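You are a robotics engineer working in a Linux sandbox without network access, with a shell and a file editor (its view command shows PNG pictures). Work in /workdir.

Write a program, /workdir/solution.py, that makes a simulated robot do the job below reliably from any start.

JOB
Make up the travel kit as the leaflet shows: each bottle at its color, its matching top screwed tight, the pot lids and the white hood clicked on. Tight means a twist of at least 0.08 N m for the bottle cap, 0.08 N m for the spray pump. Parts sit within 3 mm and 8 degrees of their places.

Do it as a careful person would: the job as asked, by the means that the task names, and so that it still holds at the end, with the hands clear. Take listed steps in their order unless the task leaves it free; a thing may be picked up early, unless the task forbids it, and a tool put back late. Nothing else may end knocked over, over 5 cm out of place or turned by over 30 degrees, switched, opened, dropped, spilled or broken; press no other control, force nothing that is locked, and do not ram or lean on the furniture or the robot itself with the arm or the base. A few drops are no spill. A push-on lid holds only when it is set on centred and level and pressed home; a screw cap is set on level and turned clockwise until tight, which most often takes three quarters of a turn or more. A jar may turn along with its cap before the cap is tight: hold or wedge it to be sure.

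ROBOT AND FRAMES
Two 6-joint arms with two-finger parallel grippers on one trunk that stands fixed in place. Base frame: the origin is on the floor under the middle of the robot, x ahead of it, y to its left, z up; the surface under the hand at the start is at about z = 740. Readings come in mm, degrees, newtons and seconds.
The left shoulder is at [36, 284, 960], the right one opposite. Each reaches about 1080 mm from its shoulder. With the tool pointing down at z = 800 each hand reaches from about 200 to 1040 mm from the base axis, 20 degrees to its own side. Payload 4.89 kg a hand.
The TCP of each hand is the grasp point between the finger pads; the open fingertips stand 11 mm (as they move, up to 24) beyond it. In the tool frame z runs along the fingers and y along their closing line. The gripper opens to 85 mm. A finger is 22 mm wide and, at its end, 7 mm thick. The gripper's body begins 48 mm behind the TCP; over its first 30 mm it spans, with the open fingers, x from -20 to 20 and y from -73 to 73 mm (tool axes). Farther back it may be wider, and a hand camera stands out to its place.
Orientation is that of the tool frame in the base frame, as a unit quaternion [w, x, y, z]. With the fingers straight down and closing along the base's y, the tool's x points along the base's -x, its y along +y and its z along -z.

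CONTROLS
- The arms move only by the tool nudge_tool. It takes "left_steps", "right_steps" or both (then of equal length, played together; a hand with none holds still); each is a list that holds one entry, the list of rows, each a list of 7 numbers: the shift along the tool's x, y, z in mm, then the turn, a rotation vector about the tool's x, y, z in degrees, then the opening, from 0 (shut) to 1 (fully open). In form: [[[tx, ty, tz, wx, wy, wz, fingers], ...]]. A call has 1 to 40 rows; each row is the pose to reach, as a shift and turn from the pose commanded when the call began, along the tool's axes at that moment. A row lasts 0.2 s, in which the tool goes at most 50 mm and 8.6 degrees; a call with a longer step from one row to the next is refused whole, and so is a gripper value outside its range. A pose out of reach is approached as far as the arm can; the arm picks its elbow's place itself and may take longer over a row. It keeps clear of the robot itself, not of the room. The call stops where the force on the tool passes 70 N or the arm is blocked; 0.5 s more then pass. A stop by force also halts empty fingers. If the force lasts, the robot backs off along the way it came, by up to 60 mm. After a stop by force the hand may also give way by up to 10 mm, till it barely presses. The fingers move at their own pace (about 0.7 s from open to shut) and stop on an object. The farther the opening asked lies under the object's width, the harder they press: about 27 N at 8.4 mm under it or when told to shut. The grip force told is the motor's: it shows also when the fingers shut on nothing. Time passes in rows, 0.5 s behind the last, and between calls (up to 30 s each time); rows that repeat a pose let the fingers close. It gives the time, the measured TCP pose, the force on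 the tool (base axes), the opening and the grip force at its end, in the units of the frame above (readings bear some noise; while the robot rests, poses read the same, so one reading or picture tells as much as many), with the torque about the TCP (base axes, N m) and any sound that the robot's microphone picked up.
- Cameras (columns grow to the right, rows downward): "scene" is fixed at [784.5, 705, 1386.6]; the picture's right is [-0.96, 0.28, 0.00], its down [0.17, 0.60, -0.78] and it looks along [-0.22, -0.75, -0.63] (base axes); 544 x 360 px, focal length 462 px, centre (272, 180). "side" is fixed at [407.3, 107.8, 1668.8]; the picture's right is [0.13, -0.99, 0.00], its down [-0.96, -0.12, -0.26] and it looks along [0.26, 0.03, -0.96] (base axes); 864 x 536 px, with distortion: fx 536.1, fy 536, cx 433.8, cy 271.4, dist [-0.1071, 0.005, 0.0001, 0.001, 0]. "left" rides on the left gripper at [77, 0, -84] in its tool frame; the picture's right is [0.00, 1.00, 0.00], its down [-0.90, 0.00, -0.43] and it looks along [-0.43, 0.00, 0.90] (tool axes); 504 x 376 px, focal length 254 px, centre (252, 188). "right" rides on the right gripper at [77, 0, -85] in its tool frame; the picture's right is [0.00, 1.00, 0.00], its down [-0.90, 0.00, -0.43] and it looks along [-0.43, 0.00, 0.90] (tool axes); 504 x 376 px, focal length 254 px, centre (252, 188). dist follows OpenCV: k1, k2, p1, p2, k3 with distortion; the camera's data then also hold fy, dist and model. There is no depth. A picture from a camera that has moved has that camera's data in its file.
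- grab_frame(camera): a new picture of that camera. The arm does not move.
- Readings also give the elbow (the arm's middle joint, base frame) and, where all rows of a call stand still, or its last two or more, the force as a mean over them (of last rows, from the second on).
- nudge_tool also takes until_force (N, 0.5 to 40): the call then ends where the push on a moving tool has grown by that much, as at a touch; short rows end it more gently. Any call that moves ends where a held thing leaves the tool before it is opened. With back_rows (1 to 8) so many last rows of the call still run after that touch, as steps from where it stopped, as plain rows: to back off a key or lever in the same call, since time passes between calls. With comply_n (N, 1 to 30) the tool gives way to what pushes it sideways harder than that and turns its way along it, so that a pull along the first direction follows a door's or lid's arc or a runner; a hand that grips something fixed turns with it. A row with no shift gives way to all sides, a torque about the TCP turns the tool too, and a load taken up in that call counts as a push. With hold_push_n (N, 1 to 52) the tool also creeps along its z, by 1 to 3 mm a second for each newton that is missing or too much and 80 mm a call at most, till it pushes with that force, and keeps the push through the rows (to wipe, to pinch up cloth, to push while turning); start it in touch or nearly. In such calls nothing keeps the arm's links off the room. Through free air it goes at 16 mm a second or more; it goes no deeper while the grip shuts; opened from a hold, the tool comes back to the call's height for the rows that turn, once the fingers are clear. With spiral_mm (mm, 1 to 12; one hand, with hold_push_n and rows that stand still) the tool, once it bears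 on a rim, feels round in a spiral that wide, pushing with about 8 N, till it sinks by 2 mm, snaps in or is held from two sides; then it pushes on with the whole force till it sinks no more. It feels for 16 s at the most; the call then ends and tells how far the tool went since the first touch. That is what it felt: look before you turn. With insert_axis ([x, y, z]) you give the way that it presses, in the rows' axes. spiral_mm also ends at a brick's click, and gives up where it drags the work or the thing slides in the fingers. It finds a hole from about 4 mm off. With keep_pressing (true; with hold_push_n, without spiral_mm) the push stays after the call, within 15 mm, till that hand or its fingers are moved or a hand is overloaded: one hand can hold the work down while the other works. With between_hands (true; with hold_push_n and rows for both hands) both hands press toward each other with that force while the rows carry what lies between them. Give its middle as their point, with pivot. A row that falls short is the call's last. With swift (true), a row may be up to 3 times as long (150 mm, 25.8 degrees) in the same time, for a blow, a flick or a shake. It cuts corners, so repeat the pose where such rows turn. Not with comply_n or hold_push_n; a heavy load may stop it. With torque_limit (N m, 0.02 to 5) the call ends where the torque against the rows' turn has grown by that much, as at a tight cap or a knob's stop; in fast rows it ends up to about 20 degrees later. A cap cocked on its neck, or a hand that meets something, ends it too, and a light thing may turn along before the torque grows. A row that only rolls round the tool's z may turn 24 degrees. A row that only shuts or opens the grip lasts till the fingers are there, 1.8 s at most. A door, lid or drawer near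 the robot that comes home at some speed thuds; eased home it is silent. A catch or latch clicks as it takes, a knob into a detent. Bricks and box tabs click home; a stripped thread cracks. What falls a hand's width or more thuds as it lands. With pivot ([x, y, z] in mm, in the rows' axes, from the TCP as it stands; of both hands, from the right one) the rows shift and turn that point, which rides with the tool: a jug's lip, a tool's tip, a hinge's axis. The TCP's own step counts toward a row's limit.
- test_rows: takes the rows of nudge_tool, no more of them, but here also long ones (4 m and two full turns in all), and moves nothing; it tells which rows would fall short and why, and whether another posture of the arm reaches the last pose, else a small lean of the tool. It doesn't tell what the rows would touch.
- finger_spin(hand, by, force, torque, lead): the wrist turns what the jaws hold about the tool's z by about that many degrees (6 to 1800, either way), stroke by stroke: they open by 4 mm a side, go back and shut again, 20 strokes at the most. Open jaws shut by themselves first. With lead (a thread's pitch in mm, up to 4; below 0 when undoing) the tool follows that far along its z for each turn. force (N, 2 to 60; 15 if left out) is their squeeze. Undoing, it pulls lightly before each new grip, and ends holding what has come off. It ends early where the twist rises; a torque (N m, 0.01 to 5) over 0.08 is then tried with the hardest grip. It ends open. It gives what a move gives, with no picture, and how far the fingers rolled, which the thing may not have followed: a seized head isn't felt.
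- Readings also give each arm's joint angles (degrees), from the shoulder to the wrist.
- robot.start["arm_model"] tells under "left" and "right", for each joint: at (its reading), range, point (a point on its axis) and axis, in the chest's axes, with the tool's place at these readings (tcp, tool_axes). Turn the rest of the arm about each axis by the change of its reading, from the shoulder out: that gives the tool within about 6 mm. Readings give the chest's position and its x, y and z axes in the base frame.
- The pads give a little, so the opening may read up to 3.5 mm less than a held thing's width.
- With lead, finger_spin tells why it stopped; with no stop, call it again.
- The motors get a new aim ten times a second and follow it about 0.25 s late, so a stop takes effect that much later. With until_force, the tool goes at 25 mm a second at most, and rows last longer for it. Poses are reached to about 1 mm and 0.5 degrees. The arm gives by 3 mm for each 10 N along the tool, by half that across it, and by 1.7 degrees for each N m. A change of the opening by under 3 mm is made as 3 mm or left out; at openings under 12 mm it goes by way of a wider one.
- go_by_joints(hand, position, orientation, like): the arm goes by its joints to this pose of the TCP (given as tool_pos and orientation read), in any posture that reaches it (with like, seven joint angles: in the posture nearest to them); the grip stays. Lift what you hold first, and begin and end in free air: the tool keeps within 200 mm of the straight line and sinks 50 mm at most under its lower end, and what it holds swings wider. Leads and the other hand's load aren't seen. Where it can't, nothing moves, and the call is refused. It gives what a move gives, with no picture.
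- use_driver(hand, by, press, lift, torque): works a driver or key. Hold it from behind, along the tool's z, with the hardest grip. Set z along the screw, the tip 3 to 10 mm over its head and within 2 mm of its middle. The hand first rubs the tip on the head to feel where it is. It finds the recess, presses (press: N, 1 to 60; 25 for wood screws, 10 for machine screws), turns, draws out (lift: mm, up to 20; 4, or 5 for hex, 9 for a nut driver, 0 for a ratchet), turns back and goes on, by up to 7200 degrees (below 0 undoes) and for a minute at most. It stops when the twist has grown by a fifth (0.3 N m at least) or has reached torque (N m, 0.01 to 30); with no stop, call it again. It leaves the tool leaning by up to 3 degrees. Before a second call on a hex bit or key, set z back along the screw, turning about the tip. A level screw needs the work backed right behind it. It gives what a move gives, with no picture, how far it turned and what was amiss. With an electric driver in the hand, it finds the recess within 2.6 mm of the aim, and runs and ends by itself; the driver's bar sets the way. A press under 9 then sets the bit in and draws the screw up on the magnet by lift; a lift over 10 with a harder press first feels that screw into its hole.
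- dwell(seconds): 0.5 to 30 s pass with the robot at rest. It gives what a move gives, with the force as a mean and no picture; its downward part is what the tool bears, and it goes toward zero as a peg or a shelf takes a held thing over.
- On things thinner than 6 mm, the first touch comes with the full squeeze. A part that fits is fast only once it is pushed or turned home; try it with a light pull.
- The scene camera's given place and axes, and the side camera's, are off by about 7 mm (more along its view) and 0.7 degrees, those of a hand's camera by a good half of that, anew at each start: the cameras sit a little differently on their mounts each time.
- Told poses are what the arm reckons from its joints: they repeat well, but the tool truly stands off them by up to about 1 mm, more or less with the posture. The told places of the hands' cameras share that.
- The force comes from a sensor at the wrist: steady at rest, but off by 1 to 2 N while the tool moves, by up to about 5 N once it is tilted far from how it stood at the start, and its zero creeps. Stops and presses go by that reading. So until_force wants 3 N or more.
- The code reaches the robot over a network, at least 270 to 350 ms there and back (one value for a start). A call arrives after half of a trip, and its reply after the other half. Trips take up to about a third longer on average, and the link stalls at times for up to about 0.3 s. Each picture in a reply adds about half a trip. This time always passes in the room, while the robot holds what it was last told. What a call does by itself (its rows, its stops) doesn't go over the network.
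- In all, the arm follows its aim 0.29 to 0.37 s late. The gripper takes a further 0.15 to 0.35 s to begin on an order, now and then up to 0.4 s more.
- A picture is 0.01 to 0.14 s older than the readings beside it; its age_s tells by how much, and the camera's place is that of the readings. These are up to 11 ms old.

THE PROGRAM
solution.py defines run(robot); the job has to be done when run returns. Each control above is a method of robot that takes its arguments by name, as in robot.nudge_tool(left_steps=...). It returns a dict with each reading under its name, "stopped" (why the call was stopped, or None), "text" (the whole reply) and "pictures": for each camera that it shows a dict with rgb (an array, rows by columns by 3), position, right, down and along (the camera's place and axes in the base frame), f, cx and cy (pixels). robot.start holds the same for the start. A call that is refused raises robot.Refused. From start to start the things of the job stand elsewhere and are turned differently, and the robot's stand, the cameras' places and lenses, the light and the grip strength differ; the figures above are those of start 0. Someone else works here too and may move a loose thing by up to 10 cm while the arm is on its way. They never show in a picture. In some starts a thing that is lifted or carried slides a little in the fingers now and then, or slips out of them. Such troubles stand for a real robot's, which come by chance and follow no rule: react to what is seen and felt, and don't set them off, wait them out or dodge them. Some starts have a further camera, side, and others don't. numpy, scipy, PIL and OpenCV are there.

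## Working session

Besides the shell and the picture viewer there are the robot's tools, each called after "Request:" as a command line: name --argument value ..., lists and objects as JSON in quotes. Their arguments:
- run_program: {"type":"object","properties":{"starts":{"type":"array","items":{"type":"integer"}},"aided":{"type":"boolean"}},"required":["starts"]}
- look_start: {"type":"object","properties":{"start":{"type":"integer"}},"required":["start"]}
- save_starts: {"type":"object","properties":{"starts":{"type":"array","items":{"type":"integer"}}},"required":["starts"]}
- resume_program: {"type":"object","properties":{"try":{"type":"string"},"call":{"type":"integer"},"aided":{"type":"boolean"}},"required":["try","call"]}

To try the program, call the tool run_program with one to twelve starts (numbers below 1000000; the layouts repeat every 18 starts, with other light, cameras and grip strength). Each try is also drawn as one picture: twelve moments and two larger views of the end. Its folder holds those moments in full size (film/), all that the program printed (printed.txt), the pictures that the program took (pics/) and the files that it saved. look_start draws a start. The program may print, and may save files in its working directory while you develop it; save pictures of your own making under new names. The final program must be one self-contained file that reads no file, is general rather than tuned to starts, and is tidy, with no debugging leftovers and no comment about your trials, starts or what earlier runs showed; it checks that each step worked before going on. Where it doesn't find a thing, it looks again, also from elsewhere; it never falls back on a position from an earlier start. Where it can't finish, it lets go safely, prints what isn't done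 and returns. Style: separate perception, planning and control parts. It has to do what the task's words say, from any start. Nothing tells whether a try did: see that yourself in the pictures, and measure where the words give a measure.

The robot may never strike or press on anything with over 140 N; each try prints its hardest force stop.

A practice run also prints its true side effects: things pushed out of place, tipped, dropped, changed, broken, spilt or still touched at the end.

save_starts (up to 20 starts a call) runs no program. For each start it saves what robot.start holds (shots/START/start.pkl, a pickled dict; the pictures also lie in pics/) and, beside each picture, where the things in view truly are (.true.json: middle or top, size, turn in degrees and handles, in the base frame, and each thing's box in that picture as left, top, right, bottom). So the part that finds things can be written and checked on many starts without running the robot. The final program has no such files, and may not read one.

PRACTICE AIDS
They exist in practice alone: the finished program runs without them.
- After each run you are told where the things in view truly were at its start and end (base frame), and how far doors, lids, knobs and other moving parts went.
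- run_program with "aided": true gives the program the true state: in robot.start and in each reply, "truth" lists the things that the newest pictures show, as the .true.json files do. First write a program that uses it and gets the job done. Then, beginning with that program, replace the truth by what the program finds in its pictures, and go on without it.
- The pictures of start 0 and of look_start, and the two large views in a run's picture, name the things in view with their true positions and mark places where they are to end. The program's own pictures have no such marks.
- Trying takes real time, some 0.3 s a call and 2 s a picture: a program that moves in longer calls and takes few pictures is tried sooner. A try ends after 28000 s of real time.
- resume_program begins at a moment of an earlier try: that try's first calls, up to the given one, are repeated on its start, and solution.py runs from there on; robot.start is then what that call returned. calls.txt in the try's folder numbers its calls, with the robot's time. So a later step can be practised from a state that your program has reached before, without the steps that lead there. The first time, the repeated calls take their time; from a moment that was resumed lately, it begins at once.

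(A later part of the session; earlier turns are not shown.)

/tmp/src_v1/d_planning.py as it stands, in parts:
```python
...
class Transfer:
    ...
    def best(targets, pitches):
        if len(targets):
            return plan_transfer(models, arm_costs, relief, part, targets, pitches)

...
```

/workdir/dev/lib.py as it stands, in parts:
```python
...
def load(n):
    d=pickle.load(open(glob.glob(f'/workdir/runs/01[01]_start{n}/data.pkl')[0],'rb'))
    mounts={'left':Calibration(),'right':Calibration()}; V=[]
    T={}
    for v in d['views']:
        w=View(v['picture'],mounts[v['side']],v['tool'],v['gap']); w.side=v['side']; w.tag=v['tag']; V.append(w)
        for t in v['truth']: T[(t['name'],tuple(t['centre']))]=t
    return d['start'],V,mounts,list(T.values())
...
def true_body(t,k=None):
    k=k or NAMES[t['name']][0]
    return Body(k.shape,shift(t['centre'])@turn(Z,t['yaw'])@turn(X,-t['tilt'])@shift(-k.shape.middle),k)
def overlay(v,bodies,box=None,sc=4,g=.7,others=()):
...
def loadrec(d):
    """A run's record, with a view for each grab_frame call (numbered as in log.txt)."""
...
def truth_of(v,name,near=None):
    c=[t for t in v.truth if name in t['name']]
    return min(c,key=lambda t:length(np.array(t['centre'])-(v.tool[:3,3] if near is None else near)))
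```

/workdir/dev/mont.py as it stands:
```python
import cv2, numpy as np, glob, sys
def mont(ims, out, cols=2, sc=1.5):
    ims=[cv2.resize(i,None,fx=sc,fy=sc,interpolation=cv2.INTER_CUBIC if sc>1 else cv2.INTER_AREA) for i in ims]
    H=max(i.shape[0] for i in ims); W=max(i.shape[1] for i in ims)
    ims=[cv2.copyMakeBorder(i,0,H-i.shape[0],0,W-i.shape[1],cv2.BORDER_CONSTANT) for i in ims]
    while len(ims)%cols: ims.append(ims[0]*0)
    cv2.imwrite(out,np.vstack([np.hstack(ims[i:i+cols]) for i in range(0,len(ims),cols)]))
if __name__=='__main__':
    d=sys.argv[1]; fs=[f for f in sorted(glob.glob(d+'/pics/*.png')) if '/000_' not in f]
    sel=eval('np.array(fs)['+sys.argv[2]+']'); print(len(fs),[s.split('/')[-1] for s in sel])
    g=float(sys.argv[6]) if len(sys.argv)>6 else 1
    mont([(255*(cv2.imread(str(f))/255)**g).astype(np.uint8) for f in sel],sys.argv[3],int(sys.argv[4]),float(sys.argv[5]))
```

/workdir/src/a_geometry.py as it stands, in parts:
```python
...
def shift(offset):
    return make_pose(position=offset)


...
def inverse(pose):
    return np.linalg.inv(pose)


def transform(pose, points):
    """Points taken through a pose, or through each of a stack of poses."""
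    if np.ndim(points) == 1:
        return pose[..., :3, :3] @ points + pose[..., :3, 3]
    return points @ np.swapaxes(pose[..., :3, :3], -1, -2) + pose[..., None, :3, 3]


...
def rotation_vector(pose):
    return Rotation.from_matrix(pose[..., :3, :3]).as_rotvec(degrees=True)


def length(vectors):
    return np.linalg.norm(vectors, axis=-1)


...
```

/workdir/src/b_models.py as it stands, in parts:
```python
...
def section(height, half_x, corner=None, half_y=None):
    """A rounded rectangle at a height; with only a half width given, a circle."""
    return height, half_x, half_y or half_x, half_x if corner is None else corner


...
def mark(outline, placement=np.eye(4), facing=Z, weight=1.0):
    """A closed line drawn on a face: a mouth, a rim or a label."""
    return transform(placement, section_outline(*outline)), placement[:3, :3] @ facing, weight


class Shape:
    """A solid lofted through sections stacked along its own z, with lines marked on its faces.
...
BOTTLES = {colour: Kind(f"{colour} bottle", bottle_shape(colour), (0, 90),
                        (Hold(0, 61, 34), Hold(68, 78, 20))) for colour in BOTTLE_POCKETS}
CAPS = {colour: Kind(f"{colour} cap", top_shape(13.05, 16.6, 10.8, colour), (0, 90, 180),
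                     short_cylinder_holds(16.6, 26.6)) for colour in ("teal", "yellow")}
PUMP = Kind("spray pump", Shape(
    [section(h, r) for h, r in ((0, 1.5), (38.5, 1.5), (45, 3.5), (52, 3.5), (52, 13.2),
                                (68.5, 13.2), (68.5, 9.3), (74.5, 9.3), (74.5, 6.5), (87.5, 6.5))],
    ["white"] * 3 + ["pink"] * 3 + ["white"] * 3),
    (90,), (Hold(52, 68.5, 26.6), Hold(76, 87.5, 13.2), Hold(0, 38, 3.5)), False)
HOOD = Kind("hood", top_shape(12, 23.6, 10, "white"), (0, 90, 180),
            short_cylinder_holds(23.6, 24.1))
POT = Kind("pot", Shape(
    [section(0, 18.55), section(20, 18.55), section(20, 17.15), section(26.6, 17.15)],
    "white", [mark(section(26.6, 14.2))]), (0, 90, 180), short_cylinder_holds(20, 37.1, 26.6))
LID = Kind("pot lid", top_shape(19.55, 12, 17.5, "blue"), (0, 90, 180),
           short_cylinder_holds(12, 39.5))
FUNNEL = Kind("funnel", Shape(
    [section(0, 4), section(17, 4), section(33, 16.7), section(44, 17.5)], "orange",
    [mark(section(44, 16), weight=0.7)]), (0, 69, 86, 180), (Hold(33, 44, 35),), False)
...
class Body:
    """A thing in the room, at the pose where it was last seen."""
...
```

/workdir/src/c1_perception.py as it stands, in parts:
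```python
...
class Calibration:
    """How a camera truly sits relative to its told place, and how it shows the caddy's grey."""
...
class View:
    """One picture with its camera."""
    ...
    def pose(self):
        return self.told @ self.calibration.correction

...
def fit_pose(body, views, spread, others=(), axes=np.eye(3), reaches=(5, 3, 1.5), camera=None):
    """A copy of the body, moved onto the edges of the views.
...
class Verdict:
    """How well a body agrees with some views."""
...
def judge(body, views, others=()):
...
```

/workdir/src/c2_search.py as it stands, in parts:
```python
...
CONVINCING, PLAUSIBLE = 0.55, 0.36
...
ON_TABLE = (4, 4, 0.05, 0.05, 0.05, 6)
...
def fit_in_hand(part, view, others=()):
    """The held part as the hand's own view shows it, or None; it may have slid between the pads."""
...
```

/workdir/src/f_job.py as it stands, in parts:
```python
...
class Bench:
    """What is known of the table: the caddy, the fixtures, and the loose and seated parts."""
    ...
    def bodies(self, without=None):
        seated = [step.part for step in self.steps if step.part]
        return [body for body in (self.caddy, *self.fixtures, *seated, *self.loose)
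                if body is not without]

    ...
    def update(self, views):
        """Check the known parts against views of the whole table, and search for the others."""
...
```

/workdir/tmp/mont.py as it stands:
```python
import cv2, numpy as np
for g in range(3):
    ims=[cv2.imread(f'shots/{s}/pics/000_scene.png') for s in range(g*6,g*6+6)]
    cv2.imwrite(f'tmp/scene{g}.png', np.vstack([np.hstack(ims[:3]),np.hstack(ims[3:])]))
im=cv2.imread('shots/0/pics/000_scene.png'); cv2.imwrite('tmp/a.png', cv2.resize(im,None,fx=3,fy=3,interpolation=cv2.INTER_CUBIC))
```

View /tmp/m.png

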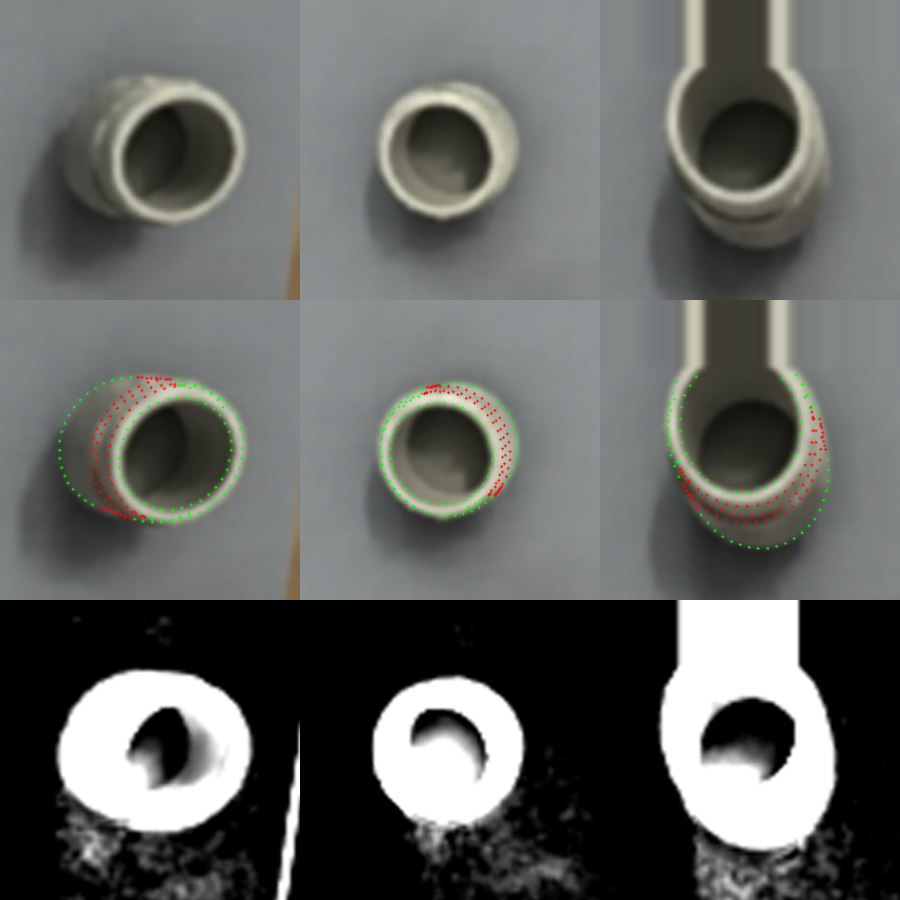

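```bash
cd /workdir; cat > /tmp/a.py <<'E'
exec(open('/workdir/dev/lib.py').read())
st,rec,V,caddy=loadrec('017_start50')
vs=[v for i,v in V.items() if i<=42][-6:]
b=Bench(); b.caddy=caddy; b.update(vs)
for f in b.fixtures: print(f.shape.height,transform(inverse(caddy.pose),f.centre),judge(f,vs,b.bodies(f)))
E
python3 /tmp/a.py; for s in 36 47; do sed -n '4,45p' runs/017_start$s/log.txt | grep "carried\|caddy\|feel 4\|seek\|PLAN" | cut -c1-150; done; sed -n '/PLAN hood/,/PLAN pot /p' runs/017_start44/log.txt | cut -c1-170 | head -50
```

```text
26.0 [-303.5    19.62   12.98] Verdict(edges=np.float64(0.7882130150478138), colour=np.float64(0.986705448370906), seen=np.float64(2.512891080466155), evidence=np.float64(167.2674361055724))
56.0 [198.    50.73  27.99] Verdict(edges=np.float64(0.7964773293526501), colour=np.float64(0.9843207087899958), seen=np.float64(2.6724137931034484), evidence=np.float64(109.11724757407839))
14.0 [-185.89 -117.71    7.01] Verdict(edges=np.float64(0.32738644208580264), colour=np.float64(0.786032639700791), seen=np.float64(0.8958626376291408), evidence=np.float64(-1.7344985935434738))
[42 90] PLAN teal bottle 0.2s direct cost 1.3 arm 0 w 34 open 49 lean/yaw [(0, 35), (0, 45)] tip [ 0.   0.  36.5]
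[52 128]   carried err [-1.1 -0.5 -0.3] tilt 0
[52 128]   caddy e0.72 c0.96 s0.3 d [-0.  -0.5 -0. ] yaw -134.92
[55 134]   feel 4 True above goal [ 0.3 -0.2 24.1] F [ 0.3 -0.4  1.6]
[56 140]   seek 3.5 z 805.6
[59 143] PLAN yellow bottle 0.2s direct cost 1.3 arm 0 w 34 open 49 lean/yaw [(0, 30), (0, 45)] tip [ 0.   0.  36.5]
[69 162]   carried err [-1.6 -1.5  0.2] tilt 0
[69 162]   caddy e0.66 c0.97 s0.6 d [ 0.  -0.6 -0. ] yaw -134.94
[72 168]   feel 4 True above goal [-0.3 -0.3 23.6] F [-0.1  0.2  1.2]
[73 173]   seek 3.5 z 805.4
[76 176] PLAN pink bottle 0.2s direct cost 1.3 arm 0 w 34 open 49 lean/yaw [(0, -169), (0, 45)] tip [ 0.   0.  36.5]
[87 200]   carried err [-0.6 -1.6  0.6] tilt 0
[87 200]   caddy e0.69 c0.96 s0.6 d [ 0.1 -0.1 -0. ] yaw -135.01
[90 207]   feel 4 True above goal [ 0.1 -0.2 24. ] F [ 0.2 -0.5  1. ]
[91 213]   seek 3.5 z 805.2
[45 97] PLAN teal bottle 0.1s direct cost 1.6 arm 1 w 34 open 49 lean/yaw [(0, 151), (0, 135)] tip [ 0.   0.  36.5]
[54 128]   carried err [ 0.1 -0.4 -0.9] tilt 0
[54 128]   caddy e0.90 c0.99 s0.9 d [-0.2 -0.1  0. ] yaw -135.00
[57 134]   feel 4 True above goal [ 0.2 -0.3 23.9] F [ 0.4 -0.3 -0.3]
[58 138]   seek 3.5 z 805.6
[61 141] PLAN yellow bottle 0.2s direct cost 1.3 arm 1 w 34 open 49 lean/yaw [(0, 108), (0, 45)] tip [ 0.   0.  36.5]
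[70 156]   carried err [-0.5 -0.4 -0.5] tilt 0
[70 156]   caddy e0.77 c0.98 s0.6 d [-0.   0.7 -0. ] yaw -134.86
[73 162]   feel 4 True above goal [ 0.2  0.3 24.3] F [0.7 0.6 0.9]
[74 167]   seek 3.5 z 805.7
[77 170] PLAN pink bottle 0.2s direct cost 1.3 arm 1 w 34 open 49 lean/yaw [(0, -14), (0, -135)] tip [ 0.   0.  36.5]
[88 196]   carried err [-0.1  0.8  0.6] tilt 0
[88 196]   caddy e0.84 c0.94 s0.3 d [-0.5 -0.6 -0. ] yaw -134.98
[91 201]   feel 4 True above goal [ 0.2  0.  24.9] F [0.3 0.  1.3]
[92 206]   seek 3.5 z 805.9
[182 588] PLAN hood 0.1s direct cost 2.4 arm 0 w 24 open 39 lean/yaw [(0, -130), (0, 138)] tip [0.  0.  6.5]
[184 592]   track hood True e0.79 c0.96 s1.0 d [ 0.3 -0.7 -0. ] err [-0.5  0.2 -1.1] tilt 0
[186 597]   feel 5 False above goal [-0.3 -0.1 -0.1] F [-0.6 -0.4  0.5]
[187 597]   track hood True e0.72 c0.95 s1.0 d [ 0.3  0.3 -0. ] err [-0.2  0.5 -1.1] tilt 0
[188 600]   grip True 24.1 25.9
[189 600]   track hood True e0.63 c0.77 s0.5 d [0.5 0.5 0. ] err [-0.3  0.6 -1.1] tilt 0
[189 600]   inhand e0.64 c0.77 s0.5 (([ 0.2, -0. , -0.3]), ([ 0. , -0.3,  0. ]), 'err [-0.3  0.6 -1.1] tilt 0', 'err [-0.4  0.4 -0.8] tilt 0')
[191 605]   inhand e0.70 c0.98 s0.4 (([ 2.8, -0. , -6.3]), ([ 0. ,  1.2, -0. ]), 'err [-0.4  0.  -1.1] tilt 0', 'err [-2.6  1.9  5.2] tilt 0')
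[191 605]   carried err [-2.4  1.7  4.9] tilt 0
[191 605]   caddy e0.82 c0.95 s0.7 d [0.1 0.1 0. ] yaw -135.32
[191 605]   track spray pump True e0.57 c0.93 s0.6 d [0.4 0.  0. ] err [ 0.3 -0.2 -0.8] tilt 0
[194 611]   feel 4 True above goal [-0.2  0.  17.3] F [-0.6  0.   1.6]
[195 629]     nudge_tool ['the left tool went since the first touch: [-1.8, -0.4, -0.1]']
[195 629]   seek 3.5 z 864.9
[198 634]   feel 4 True above goal [ 0.  -0.1 17.2] F [-0.4 -0.4  1.3]
[199 652]     nudge_tool ['the left tool went since the first touch: [-5.3, 2.7, 0.3]']
[199 652]   seek 6 z 865.1
[200 654] SETBACK the hood stops 11 mm above its place
[203 667]   feel 4 True above goal [-0.1 -0.5  1.8] F [-0.1 -0.1  0.5]
[220 704] inspect teal cap [ 0.6 -0.5  0. ] 0.55 s4.0; yellow cap [ 0.6 -0.2  0.2] 0.66 s3.7; spray pump [ 0.7 -0.2  0.4] 0.61 s2.1
[220 704] survey 2s 6 3 pot lid [ 103. -169.    6.] t0 0.91; pot lid [ 171. -130.    6.] t0 0.78; funnel [-128. -165.   22.] t0 0.75; pot [ -59. -143.   13.] t0 0.79; pot
[220 704] PLAN hood 0.1s direct cost 1.9 arm 1 w 24 open 39 lean/yaw [(0, -136), (0, 141)] tip [0.  0.  6.5]
[222 712]   track hood True e0.74 c0.95 s1.0 d [1.  1.2 0. ] err [ 0.   1.6 -1.1] tilt 0
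[224 717]   feel 5 False above goal [0.3 0.1 0.3] F [ 0.5 -0.2  0.8]
[225 717]   track hood True e0.64 c0.95 s1.0 d [0.9 0.8 0. ] err [ 0.9  2.3 -1.1] tilt 0
[227 720]   grip True 24.1 26.3
[228 720]   track hood True e0.59 c0.78 s0.5 d [-0.2 -0.2  0. ] err [ 0.8  1.5 -1.1] tilt 0
[228 720]   inhand e0.62 c0.78 s0.5 (([ 0.8,  0. , -1.2]), ([ 0. , -0.4,  0. ]), 'err [ 0.8  1.5 -1.1] tilt 0', 'err [0.3 1.  0.1] tilt 0')
[230 725]   inhand e0.79 c0.99 s0.5 (([-0.5, -0.1,  1.3]), ([ 0. ,  3.7, -0. ]), 'err [1.2 0.  0.5] tilt 0', 'err [ 1.5 -0.4 -0.8] tilt 0')
[230 725]   carried err [ 2.1 -0.8 -2.1] tilt 0
[230 725]   caddy e0.70 c0.92 s0.7 d [-0.3  0.4  0. ] yaw -135.14
[230 725]   track spray pump True e0.55 c0.88 s0.6 d [0.4 0.3 0. ] err [ 0.6  0.4 -0.8] tilt 0
[233 733]   feel 4 True above goal [ 0.2 -0.3  7.3] F [-0.1  0.1  0.4]
[237 738]   track hood True e0.93 c0.99 s1.0 d [-0.5  0.1 -0. ] err [0.1 0.6 1.2] tilt 0
[240 749]     nudge_tool ['heard: snap']
[240 749]   feel 27.0 True above goal [ 1.1  0.4 19.9] F [ 0.1 -0.1  4.4]
[243 752]   track hood True e0.94 c0.99 s1.0 d [ 1.1 -0.4  0. ] err [ 0.2  0.1 -0.8] tilt 0
[243 752] PLAN pot 0.2s direct cost 3.1 arm 1 w 37 open 52 lean/yaw [(0, -124), (0, 133)] tip [ 0.   0.  12.5]
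```

```bash
cd /workdir; cat > /tmp/a.py <<'E'
exec(open('/workdir/dev/lib.py').read())
st,rec,V,caddy=loadrec('017_start44')
ims=[]
for i in (189,191,228,230):
    v=V[i]; b=true_body(truth_of(v,'hood')); b.pose[2,3]-=1.1
    f=fit_in_hand(b,v)
    print(i,judge(b,[v]),judge(f,[v]),(f.centre-b.centre)@v.tool[:3,:3])
    ims.append(np.vstack([overlay(v,[],(b.centre,28,350),g=1),overlay(v,[b],(b.centre,28,350),g=1),overlay(v,[f],(b.centre,28,350),g=1)]))
cv2.imwrite('/tmp/m.png',np.hstack(ims))
E
python3 /tmp/a.py; grep -h -B1 "carried" runs/01[457]*/log.txt | grep inhand | python3 -c "
import sys,re
import numpy as np
for l in sys.stdin:
    m=re.findall(r'\[([^\[\]]*)\]',l)
    if len(m)<5: continue
    s,r,e0,e1=[np.array(x.replace(',',' ').split(),float) for x in m[1:5]]
    if np.linalg.norm(s)>2.2 or abs(r[1])>4: print(m[0],l.split()[3],'slide',s,'rot',r[1],'err before',e0,'after',e1,l.split('tilt')[-1].strip())
"
```

```text
189 Verdict(edges=np.float64(0.5303069810646642), colour=np.float64(0.722903700229132), seen=np.float64(0.48880597014925364), evidence=np.float64(4.724042903894202)) Verdict(edges=np.float64(0.5740410855973004), colour=np.float64(0.7318935829607196), seen=np.float64(0.48880597014925364), evidence=np.float64(5.869876442649269)) [-0.39  0.07  0.06]
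191 Verdict(edges=np.float64(0.6448082019846298), colour=np.float64(0.9791908080472886), seen=np.float64(0.4514925373134328), evidence=np.float64(7.134358488028042)) Verdict(edges=np.float64(0.6914583503845233), colour=np.float64(0.9851353346190838), seen=np.float64(0.4514925373134328), evidence=np.float64(8.263292079305463)) [-1.41 -0.08  1.36]
228 Verdict(edges=np.float64(0.20111258675625823), colour=np.float64(0.745269573591893), seen=np.float64(0.48880597014925364), evidence=np.float64(-3.9008502269860323)) Verdict(edges=np.float64(0.5720717307372625), colour=np.float64(0.7865764390252814), seen=np.float64(0.47014925373134325), evidence=np.float64(5.596207614579014)) [-1.24  0.04 -0.73]
230 Verdict(edges=np.float64(0.30273642118401056), colour=np.float64(0.9640625528744514), seen=np.float64(0.496268656716418), evidence=np.float64(-1.2572111965053185)) Verdict(edges=np.float64(0.8461488534556569), colour=np.float64(0.9937106918238994), seen=np.float64(0.47014925373134325), evidence=np.float64(12.502951107082554)) [-1.62  0.02 -0.1 ]
157 476 e0.67 slide [ 1.9 -0.3 -2.9] rot 6.9 err before [ 3.8 -1.8 -1.2] after [ 1.  -0.2 -0.3] 3')
67 168 e0.66 slide [1.3 0.  2.6] rot 0.2 err before [1.1 1.1 2.4] after [ 0.2  0.2 -0.3] 1')
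273 668 e0.83 slide [-0.7  0.   0.9] rot 4.4 err before [ 0.4 -0.3 -1. ] after [ 1.  -0.7 -1.9] 0')
85 213 e0.71 slide [-1.9 -0.3  4.3] rot -0.5 err before [-0.1  0.8  4.8] after [1.5 2.  0.5] 0')
89 214 e0.66 slide [ 1.1  0.1 -2.2] rot -0.2 err before [-1.7 -1.1 -0.6] after [-0.9 -0.4  1.6] 0')
123 284 e0.77 slide [-2.2 -0.1  1.9] rot -3.1 err before [-1.1  0.3  1.2] after [ 0.4 -1.3 -0.7] 0')
192 534 e0.69 slide [-0.2 -0.4  2.4] rot 2.0 err before [-1.5 -0.3  0.4] after [ 0.6 -0.4 -0.8] 0')
216 653 e0.58 slide [ 1.6  0.  -4.5] rot 2.1 err before [0.1 0.7 0.1] after [-1.1  1.8  4.6] 0')
73 175 e0.71 slide [-0.2  0.   4.6] rot 0.1 err before [1.2 1.  4.8] after [1.3 1.2 0.2] 1')
185 581 e0.62 slide [ 1.7 -0.  -3.5] rot 2.5 err before [ 1.  -0.5 -0.4] after [-0.2  0.7  3. ] 0')
191 605 e0.70 slide [ 2.8 -0.  -6.3] rot 1.2 err before [-0.4  0.  -1.1] after [-2.6  1.9  5.2] 0')
178 558 e0.74 slide [ 3.5  0.  -4.2] rot 0.3 err before [ 0.8 -1.6 -1.6] after [-1.4  1.1  2.6] 0')
260 742 e0.79 slide [ 2.2  0.  -1.4] rot 3.2 err before [ 1.  -1.5 -1.2] after [-0.4  0.2  0.2] 0')
193 614 e0.80 slide [ 3.7  0.  -2.7] rot 6.7 err before [ 4.1 -4.3 -5.4] after [ 1.8 -1.4 -2.7] 0')
86 210 e0.68 slide [-0.8 -0.2  3.4] rot 0.6 err before [0.8 0.8 3.4] after [ 1.5  1.2 -0. ] 0')
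197 635 e0.78 slide [-0.5 -0.   1. ] rot 4.4 err before [ 1.6 -0.8  0.1] after [ 2.  -1.2 -0.8] 0')
```

View /tmp/m.png

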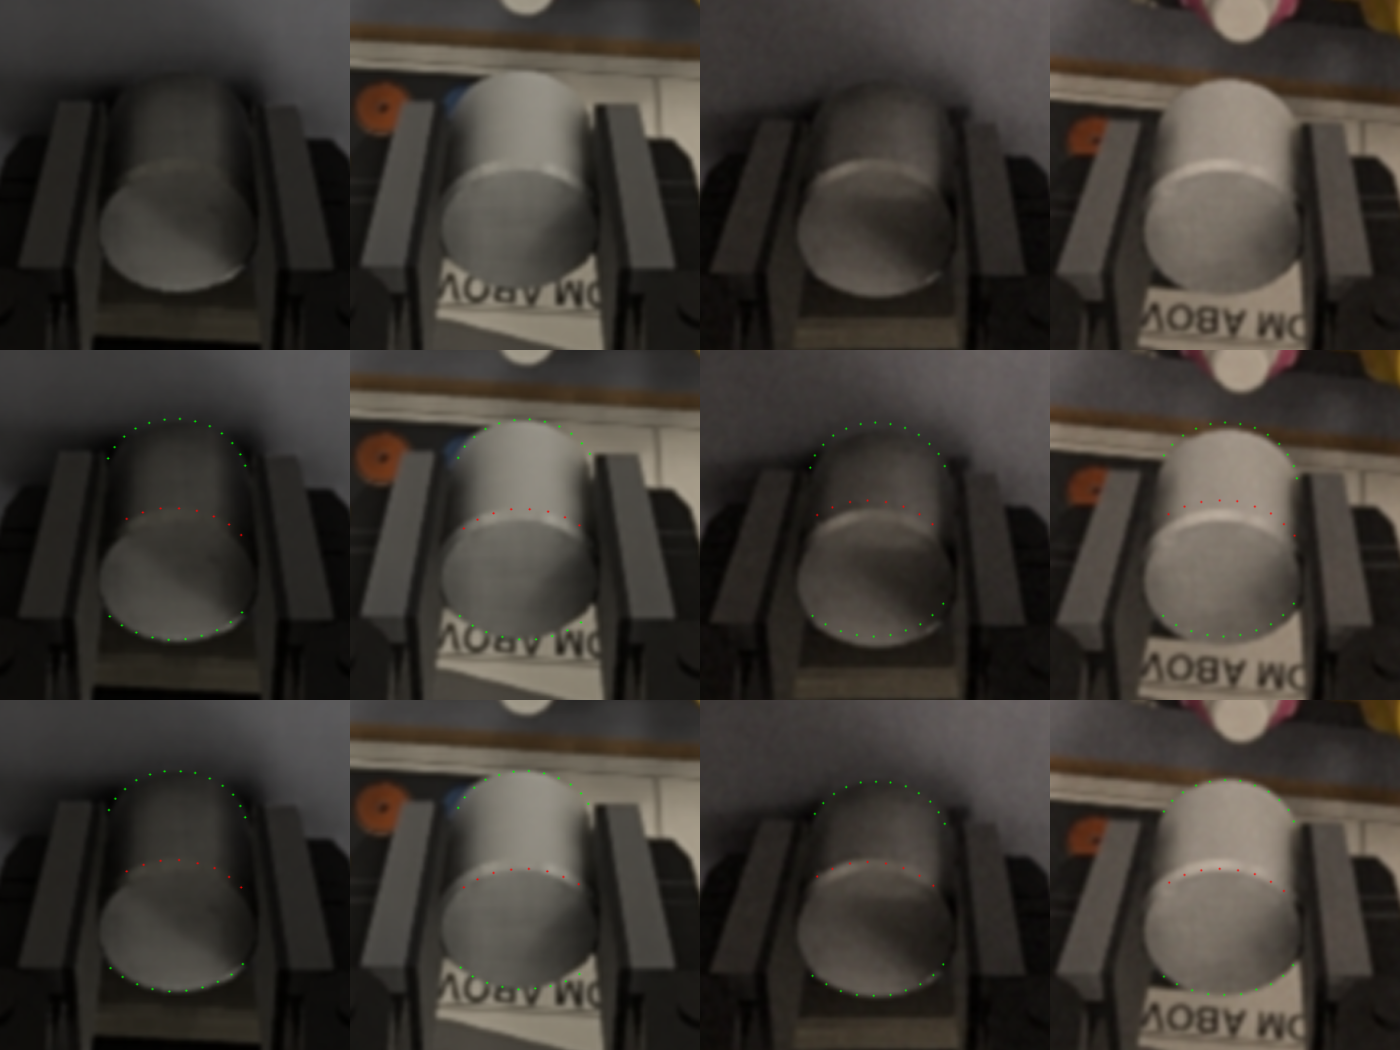

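```bash
cd /workdir; export OMP_NUM_THREADS=1; cat > dev/carries.py <<'E'
exec(open('/workdir/dev/lib.py').read())
import re
KEY={'teal bottle':'shampoo','yellow bottle':'lotion','pink bottle':'spray bottle','teal cap':'bottle cap','yellow cap':'bottle cap','hood':'hood','pot':'little pot','pot lid':'pot lid','funnel':'funnel','spray pump':'spray pump'}
out=[]
for d in sorted(glob.glob('/workdir/runs/01[57]_*')):
    d=d.split('/')[-1]; L=open(f'/workdir/runs/{d}/log.txt').read().split('\n')
    if len(L)<20: continue
    st,rec,V,caddy=loadrec(d); name=None
    for l in L:
        if 'PLAN' in l: name=re.search(r'PLAN (.*?) \d',l).group(1); calls=[]; lean='(0, ' in l.split('lean/yaw')[1][:7] and '(0, ' in l.split('), ')[1][:4] and 'STAGE' not in l
        if 'inhand' in l:
            calls.append(int(l[1:].split()[0]))
            if len(calls)==2 and lean:
                vs=[V[c] for c in calls]
                out.append((d,calls,name,[dict(rgb=rec[c-1][2]['pictures'][v.side],cal=(v.calibration.correction,v.calibration.grey),tool=v.tool,gap=v.gap,t=truth_of(v,KEY[name])) for c,v in zip(calls,vs)],caddy.pose[2,3]))
pickle.dump(out,open('/workdir/tmp/carries.pkl','wb')); print(len(out))
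for d,calls,name,(a,b),z in out:
    s=transform(inverse(b['tool']),np.array(b['t']['centre']))-transform(inverse(a['tool']),np.array(a['t']['centre']))
    if length(s)>2.2 or b['t']['tilt']>2: print(d,calls,name,s,a['t']['tilt'],b['t']['tilt'])
E
python3 dev/carries.py
```

```text
167
015_start12 [82, 85] pink bottle [0.24 0.21 4.5 ] 0 0
015_start4 [71, 73] teal bottle [-0.27  0.23  2.7 ] 0 0
017_start42 [71, 73] yellow bottle [0.22 0.39 4.7 ] 0 1
017_start44 [108, 111] teal cap [-1.73 -0.61  1.22] 0 1
017_start50 [83, 86] pink bottle [1.39 0.46 2.2 ] 0 0
```

```bash
cd /workdir; export OMP_NUM_THREADS=1; cat > /tmp/a.py <<'E'
exec(open('/workdir/dev/lib.py').read())
import collections
C=pickle.load(open('/workdir/tmp/carries.pkl','rb'))
K={k.name:k for k in [*BOTTLES.values(),*CAPS.values(),PUMP,HOOD,POT,LID,FUNNEL]}
data=[]
for d,calls,name,ab,z in C:
    vs=[View(x['rgb'],Calibration(*x['cal']),x['tool'],x['gap']) for x in ab]
    data.append((name,vs,ab,z))
def fih(part,view,spread,slides,noup):
    axes=view.tool[:3,:3]; best=(Verdict(),None)
    for slide in slides:
        moved=Body(part.shape,shift(axes@slide)@part.pose,part.kind)
        f=fit_pose(moved,[view],spread,(),axes)
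        if noup and (f.centre-part.centre)@axes[:,2]<0:
            f=fit_pose(moved,[view],(spread[0],.1,.1,*spread[3:]),(),axes)
        v=judge(f,[view])
        if v.score>best[0].score: best=(v,f)
        if v.score>CONVINCING: break
    return best[1] if best[0].score>PLAUSIBLE else None
OLD=[(0,0,0)]+[(x,0,z) for z in (0,7,14,-7) for x in (0,-7,7) if x or z]
NEW=[(0,0,0)]+[(x,0,z) for z in (0,6,12) for x in (0,-5,5) if x or z]
hood2=Shape([section(0,12),section(22.4,12),section(23.6,10.8)],'white',[mark(section(0,10),facing=-Z)])
def run(tag,s0,s1,slides,noup,hood=None):
    res=collections.defaultdict(list)
    for name,(va,vb),(a,b),z in data:
        k=K[name]; p=true_body(a['t'],k)
        if name=='hood' and hood: p.shape=hood
        if k is not PUMP: p.pose[2,3]=z
        p=fit_pose(p,[va],ON_TABLE)
        seen=fih(p,va,s0,[(0,0,0)] if noup else slides,False) or p
        app=inverse(va.tool)@seen.pose; ih=inverse(va.tool)@p.pose
        s2=fih(Body(p.shape,vb.tool@app,k),vb,s1,slides,noup)
        if s2 is None: res['none'].append(name); continue
        slide=inverse(vb.tool)@s2.pose@inverse(app)
        true=transform(inverse(b['tool']),np.array(b['t']['centre']))-transform(inverse(a['tool']),np.array(a['t']['centre']))
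        e=(slide@ih-ih)[:3,3]-true
        res[name.split()[-1]].append((e[0],e[2],rotation_vector(slide)[1]))
    print(tag,res.pop('none',''))
    print('  ',' | '.join('%s x%.1f/%.1f z%.1f/%.1f r%.1f/%.1f'%(n,*np.c_[np.sqrt((np.array(r)**2).mean(0)),np.abs(r).max(0)].ravel()) for n,r in res.items()))
o=(3,.1,3,.1,3,.1)
run('old',o,o,OLD,False)
run('old+hood',o,o,OLD,False,hood2)
run('new',(2,.1,.1,.1,.1,.1),(1,.1,3,.1,1.5,.1),NEW,True,hood2)
run('new2',(2,.1,.5,.1,1,.1),(1,.1,2,.1,1.5,.1),NEW,True,hood2)
run('new3',(2,.1,.1,.1,.1,.1),(.6,.1,2,.1,1,.1),NEW,True,hood2)
E
python3 /tmp/a.py
```

```text
old 
   bottle x0.8/2.6 z0.7/1.7 r0.3/0.6 | cap x0.9/2.6 z0.8/1.8 r1.5/3.2 | hood x1.9/4.5 z2.6/7.9 r2.6/4.4 | pot x1.1/2.4 z0.9/1.8 r0.4/0.9 | lid x1.2/2.9 z1.0/3.3 r1.8/4.3 | funnel x1.2/2.1 z0.7/1.2 r0.5/1.4 | pump x1.9/3.2 z0.9/1.6 r1.2/2.0
old+hood 
   bottle x0.8/2.6 z0.7/1.7 r0.3/0.6 | cap x0.9/2.6 z0.8/1.8 r1.5/3.2 | hood x2.4/4.9 z3.1/9.0 r1.4/3.1 | pot x1.1/2.4 z0.9/1.8 r0.4/0.9 | lid x1.2/2.9 z1.0/3.3 r1.8/4.3 | funnel x1.2/2.1 z0.7/1.2 r0.5/1.4 | pump x1.9/3.2 z0.9/1.6 r1.2/2.0
new 
   bottle x0.8/1.9 z0.5/1.5 r0.4/1.0 | cap x0.8/2.1 z0.7/1.3 r0.5/1.1 | hood x1.1/2.0 z0.3/0.6 r0.9/1.6 | pot x1.2/2.6 z0.6/1.2 r0.5/1.0 | lid x0.8/1.7 z0.4/1.2 r1.1/3.0 | funnel x1.1/2.7 z0.5/1.6 r0.5/1.2 | pump x0.8/1.3 z0.8/1.2 r0.5/0.7
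new2 
   bottle x0.8/2.4 z0.4/1.6 r0.4/1.0 | cap x0.8/2.1 z0.6/1.3 r0.5/1.0 | hood x1.1/2.0 z0.3/0.6 r0.7/1.3 | pot x1.1/2.4 z0.6/1.2 r0.3/0.7 | lid x0.8/1.7 z0.4/1.2 r0.9/1.9 | funnel x0.9/2.3 z0.4/0.7 r0.3/0.6 | pump x1.3/2.3 z0.6/0.8 r0.8/1.4
new3 
   bottle x0.8/1.8 z0.4/1.6 r0.4/1.0 | cap x0.7/2.1 z0.7/1.3 r0.2/0.5 | hood x1.0/1.9 z0.3/0.6 r0.6/1.4 | pot x1.1/2.6 z0.6/1.2 r0.4/0.8 | lid x0.8/1.7 z0.4/1.2 r0.9/1.8 | funnel x0.9/1.6 z0.3/0.5 r0.4/1.1 | pump x0.7/1.1 z0.7/1.0 r0.3/0.4
```

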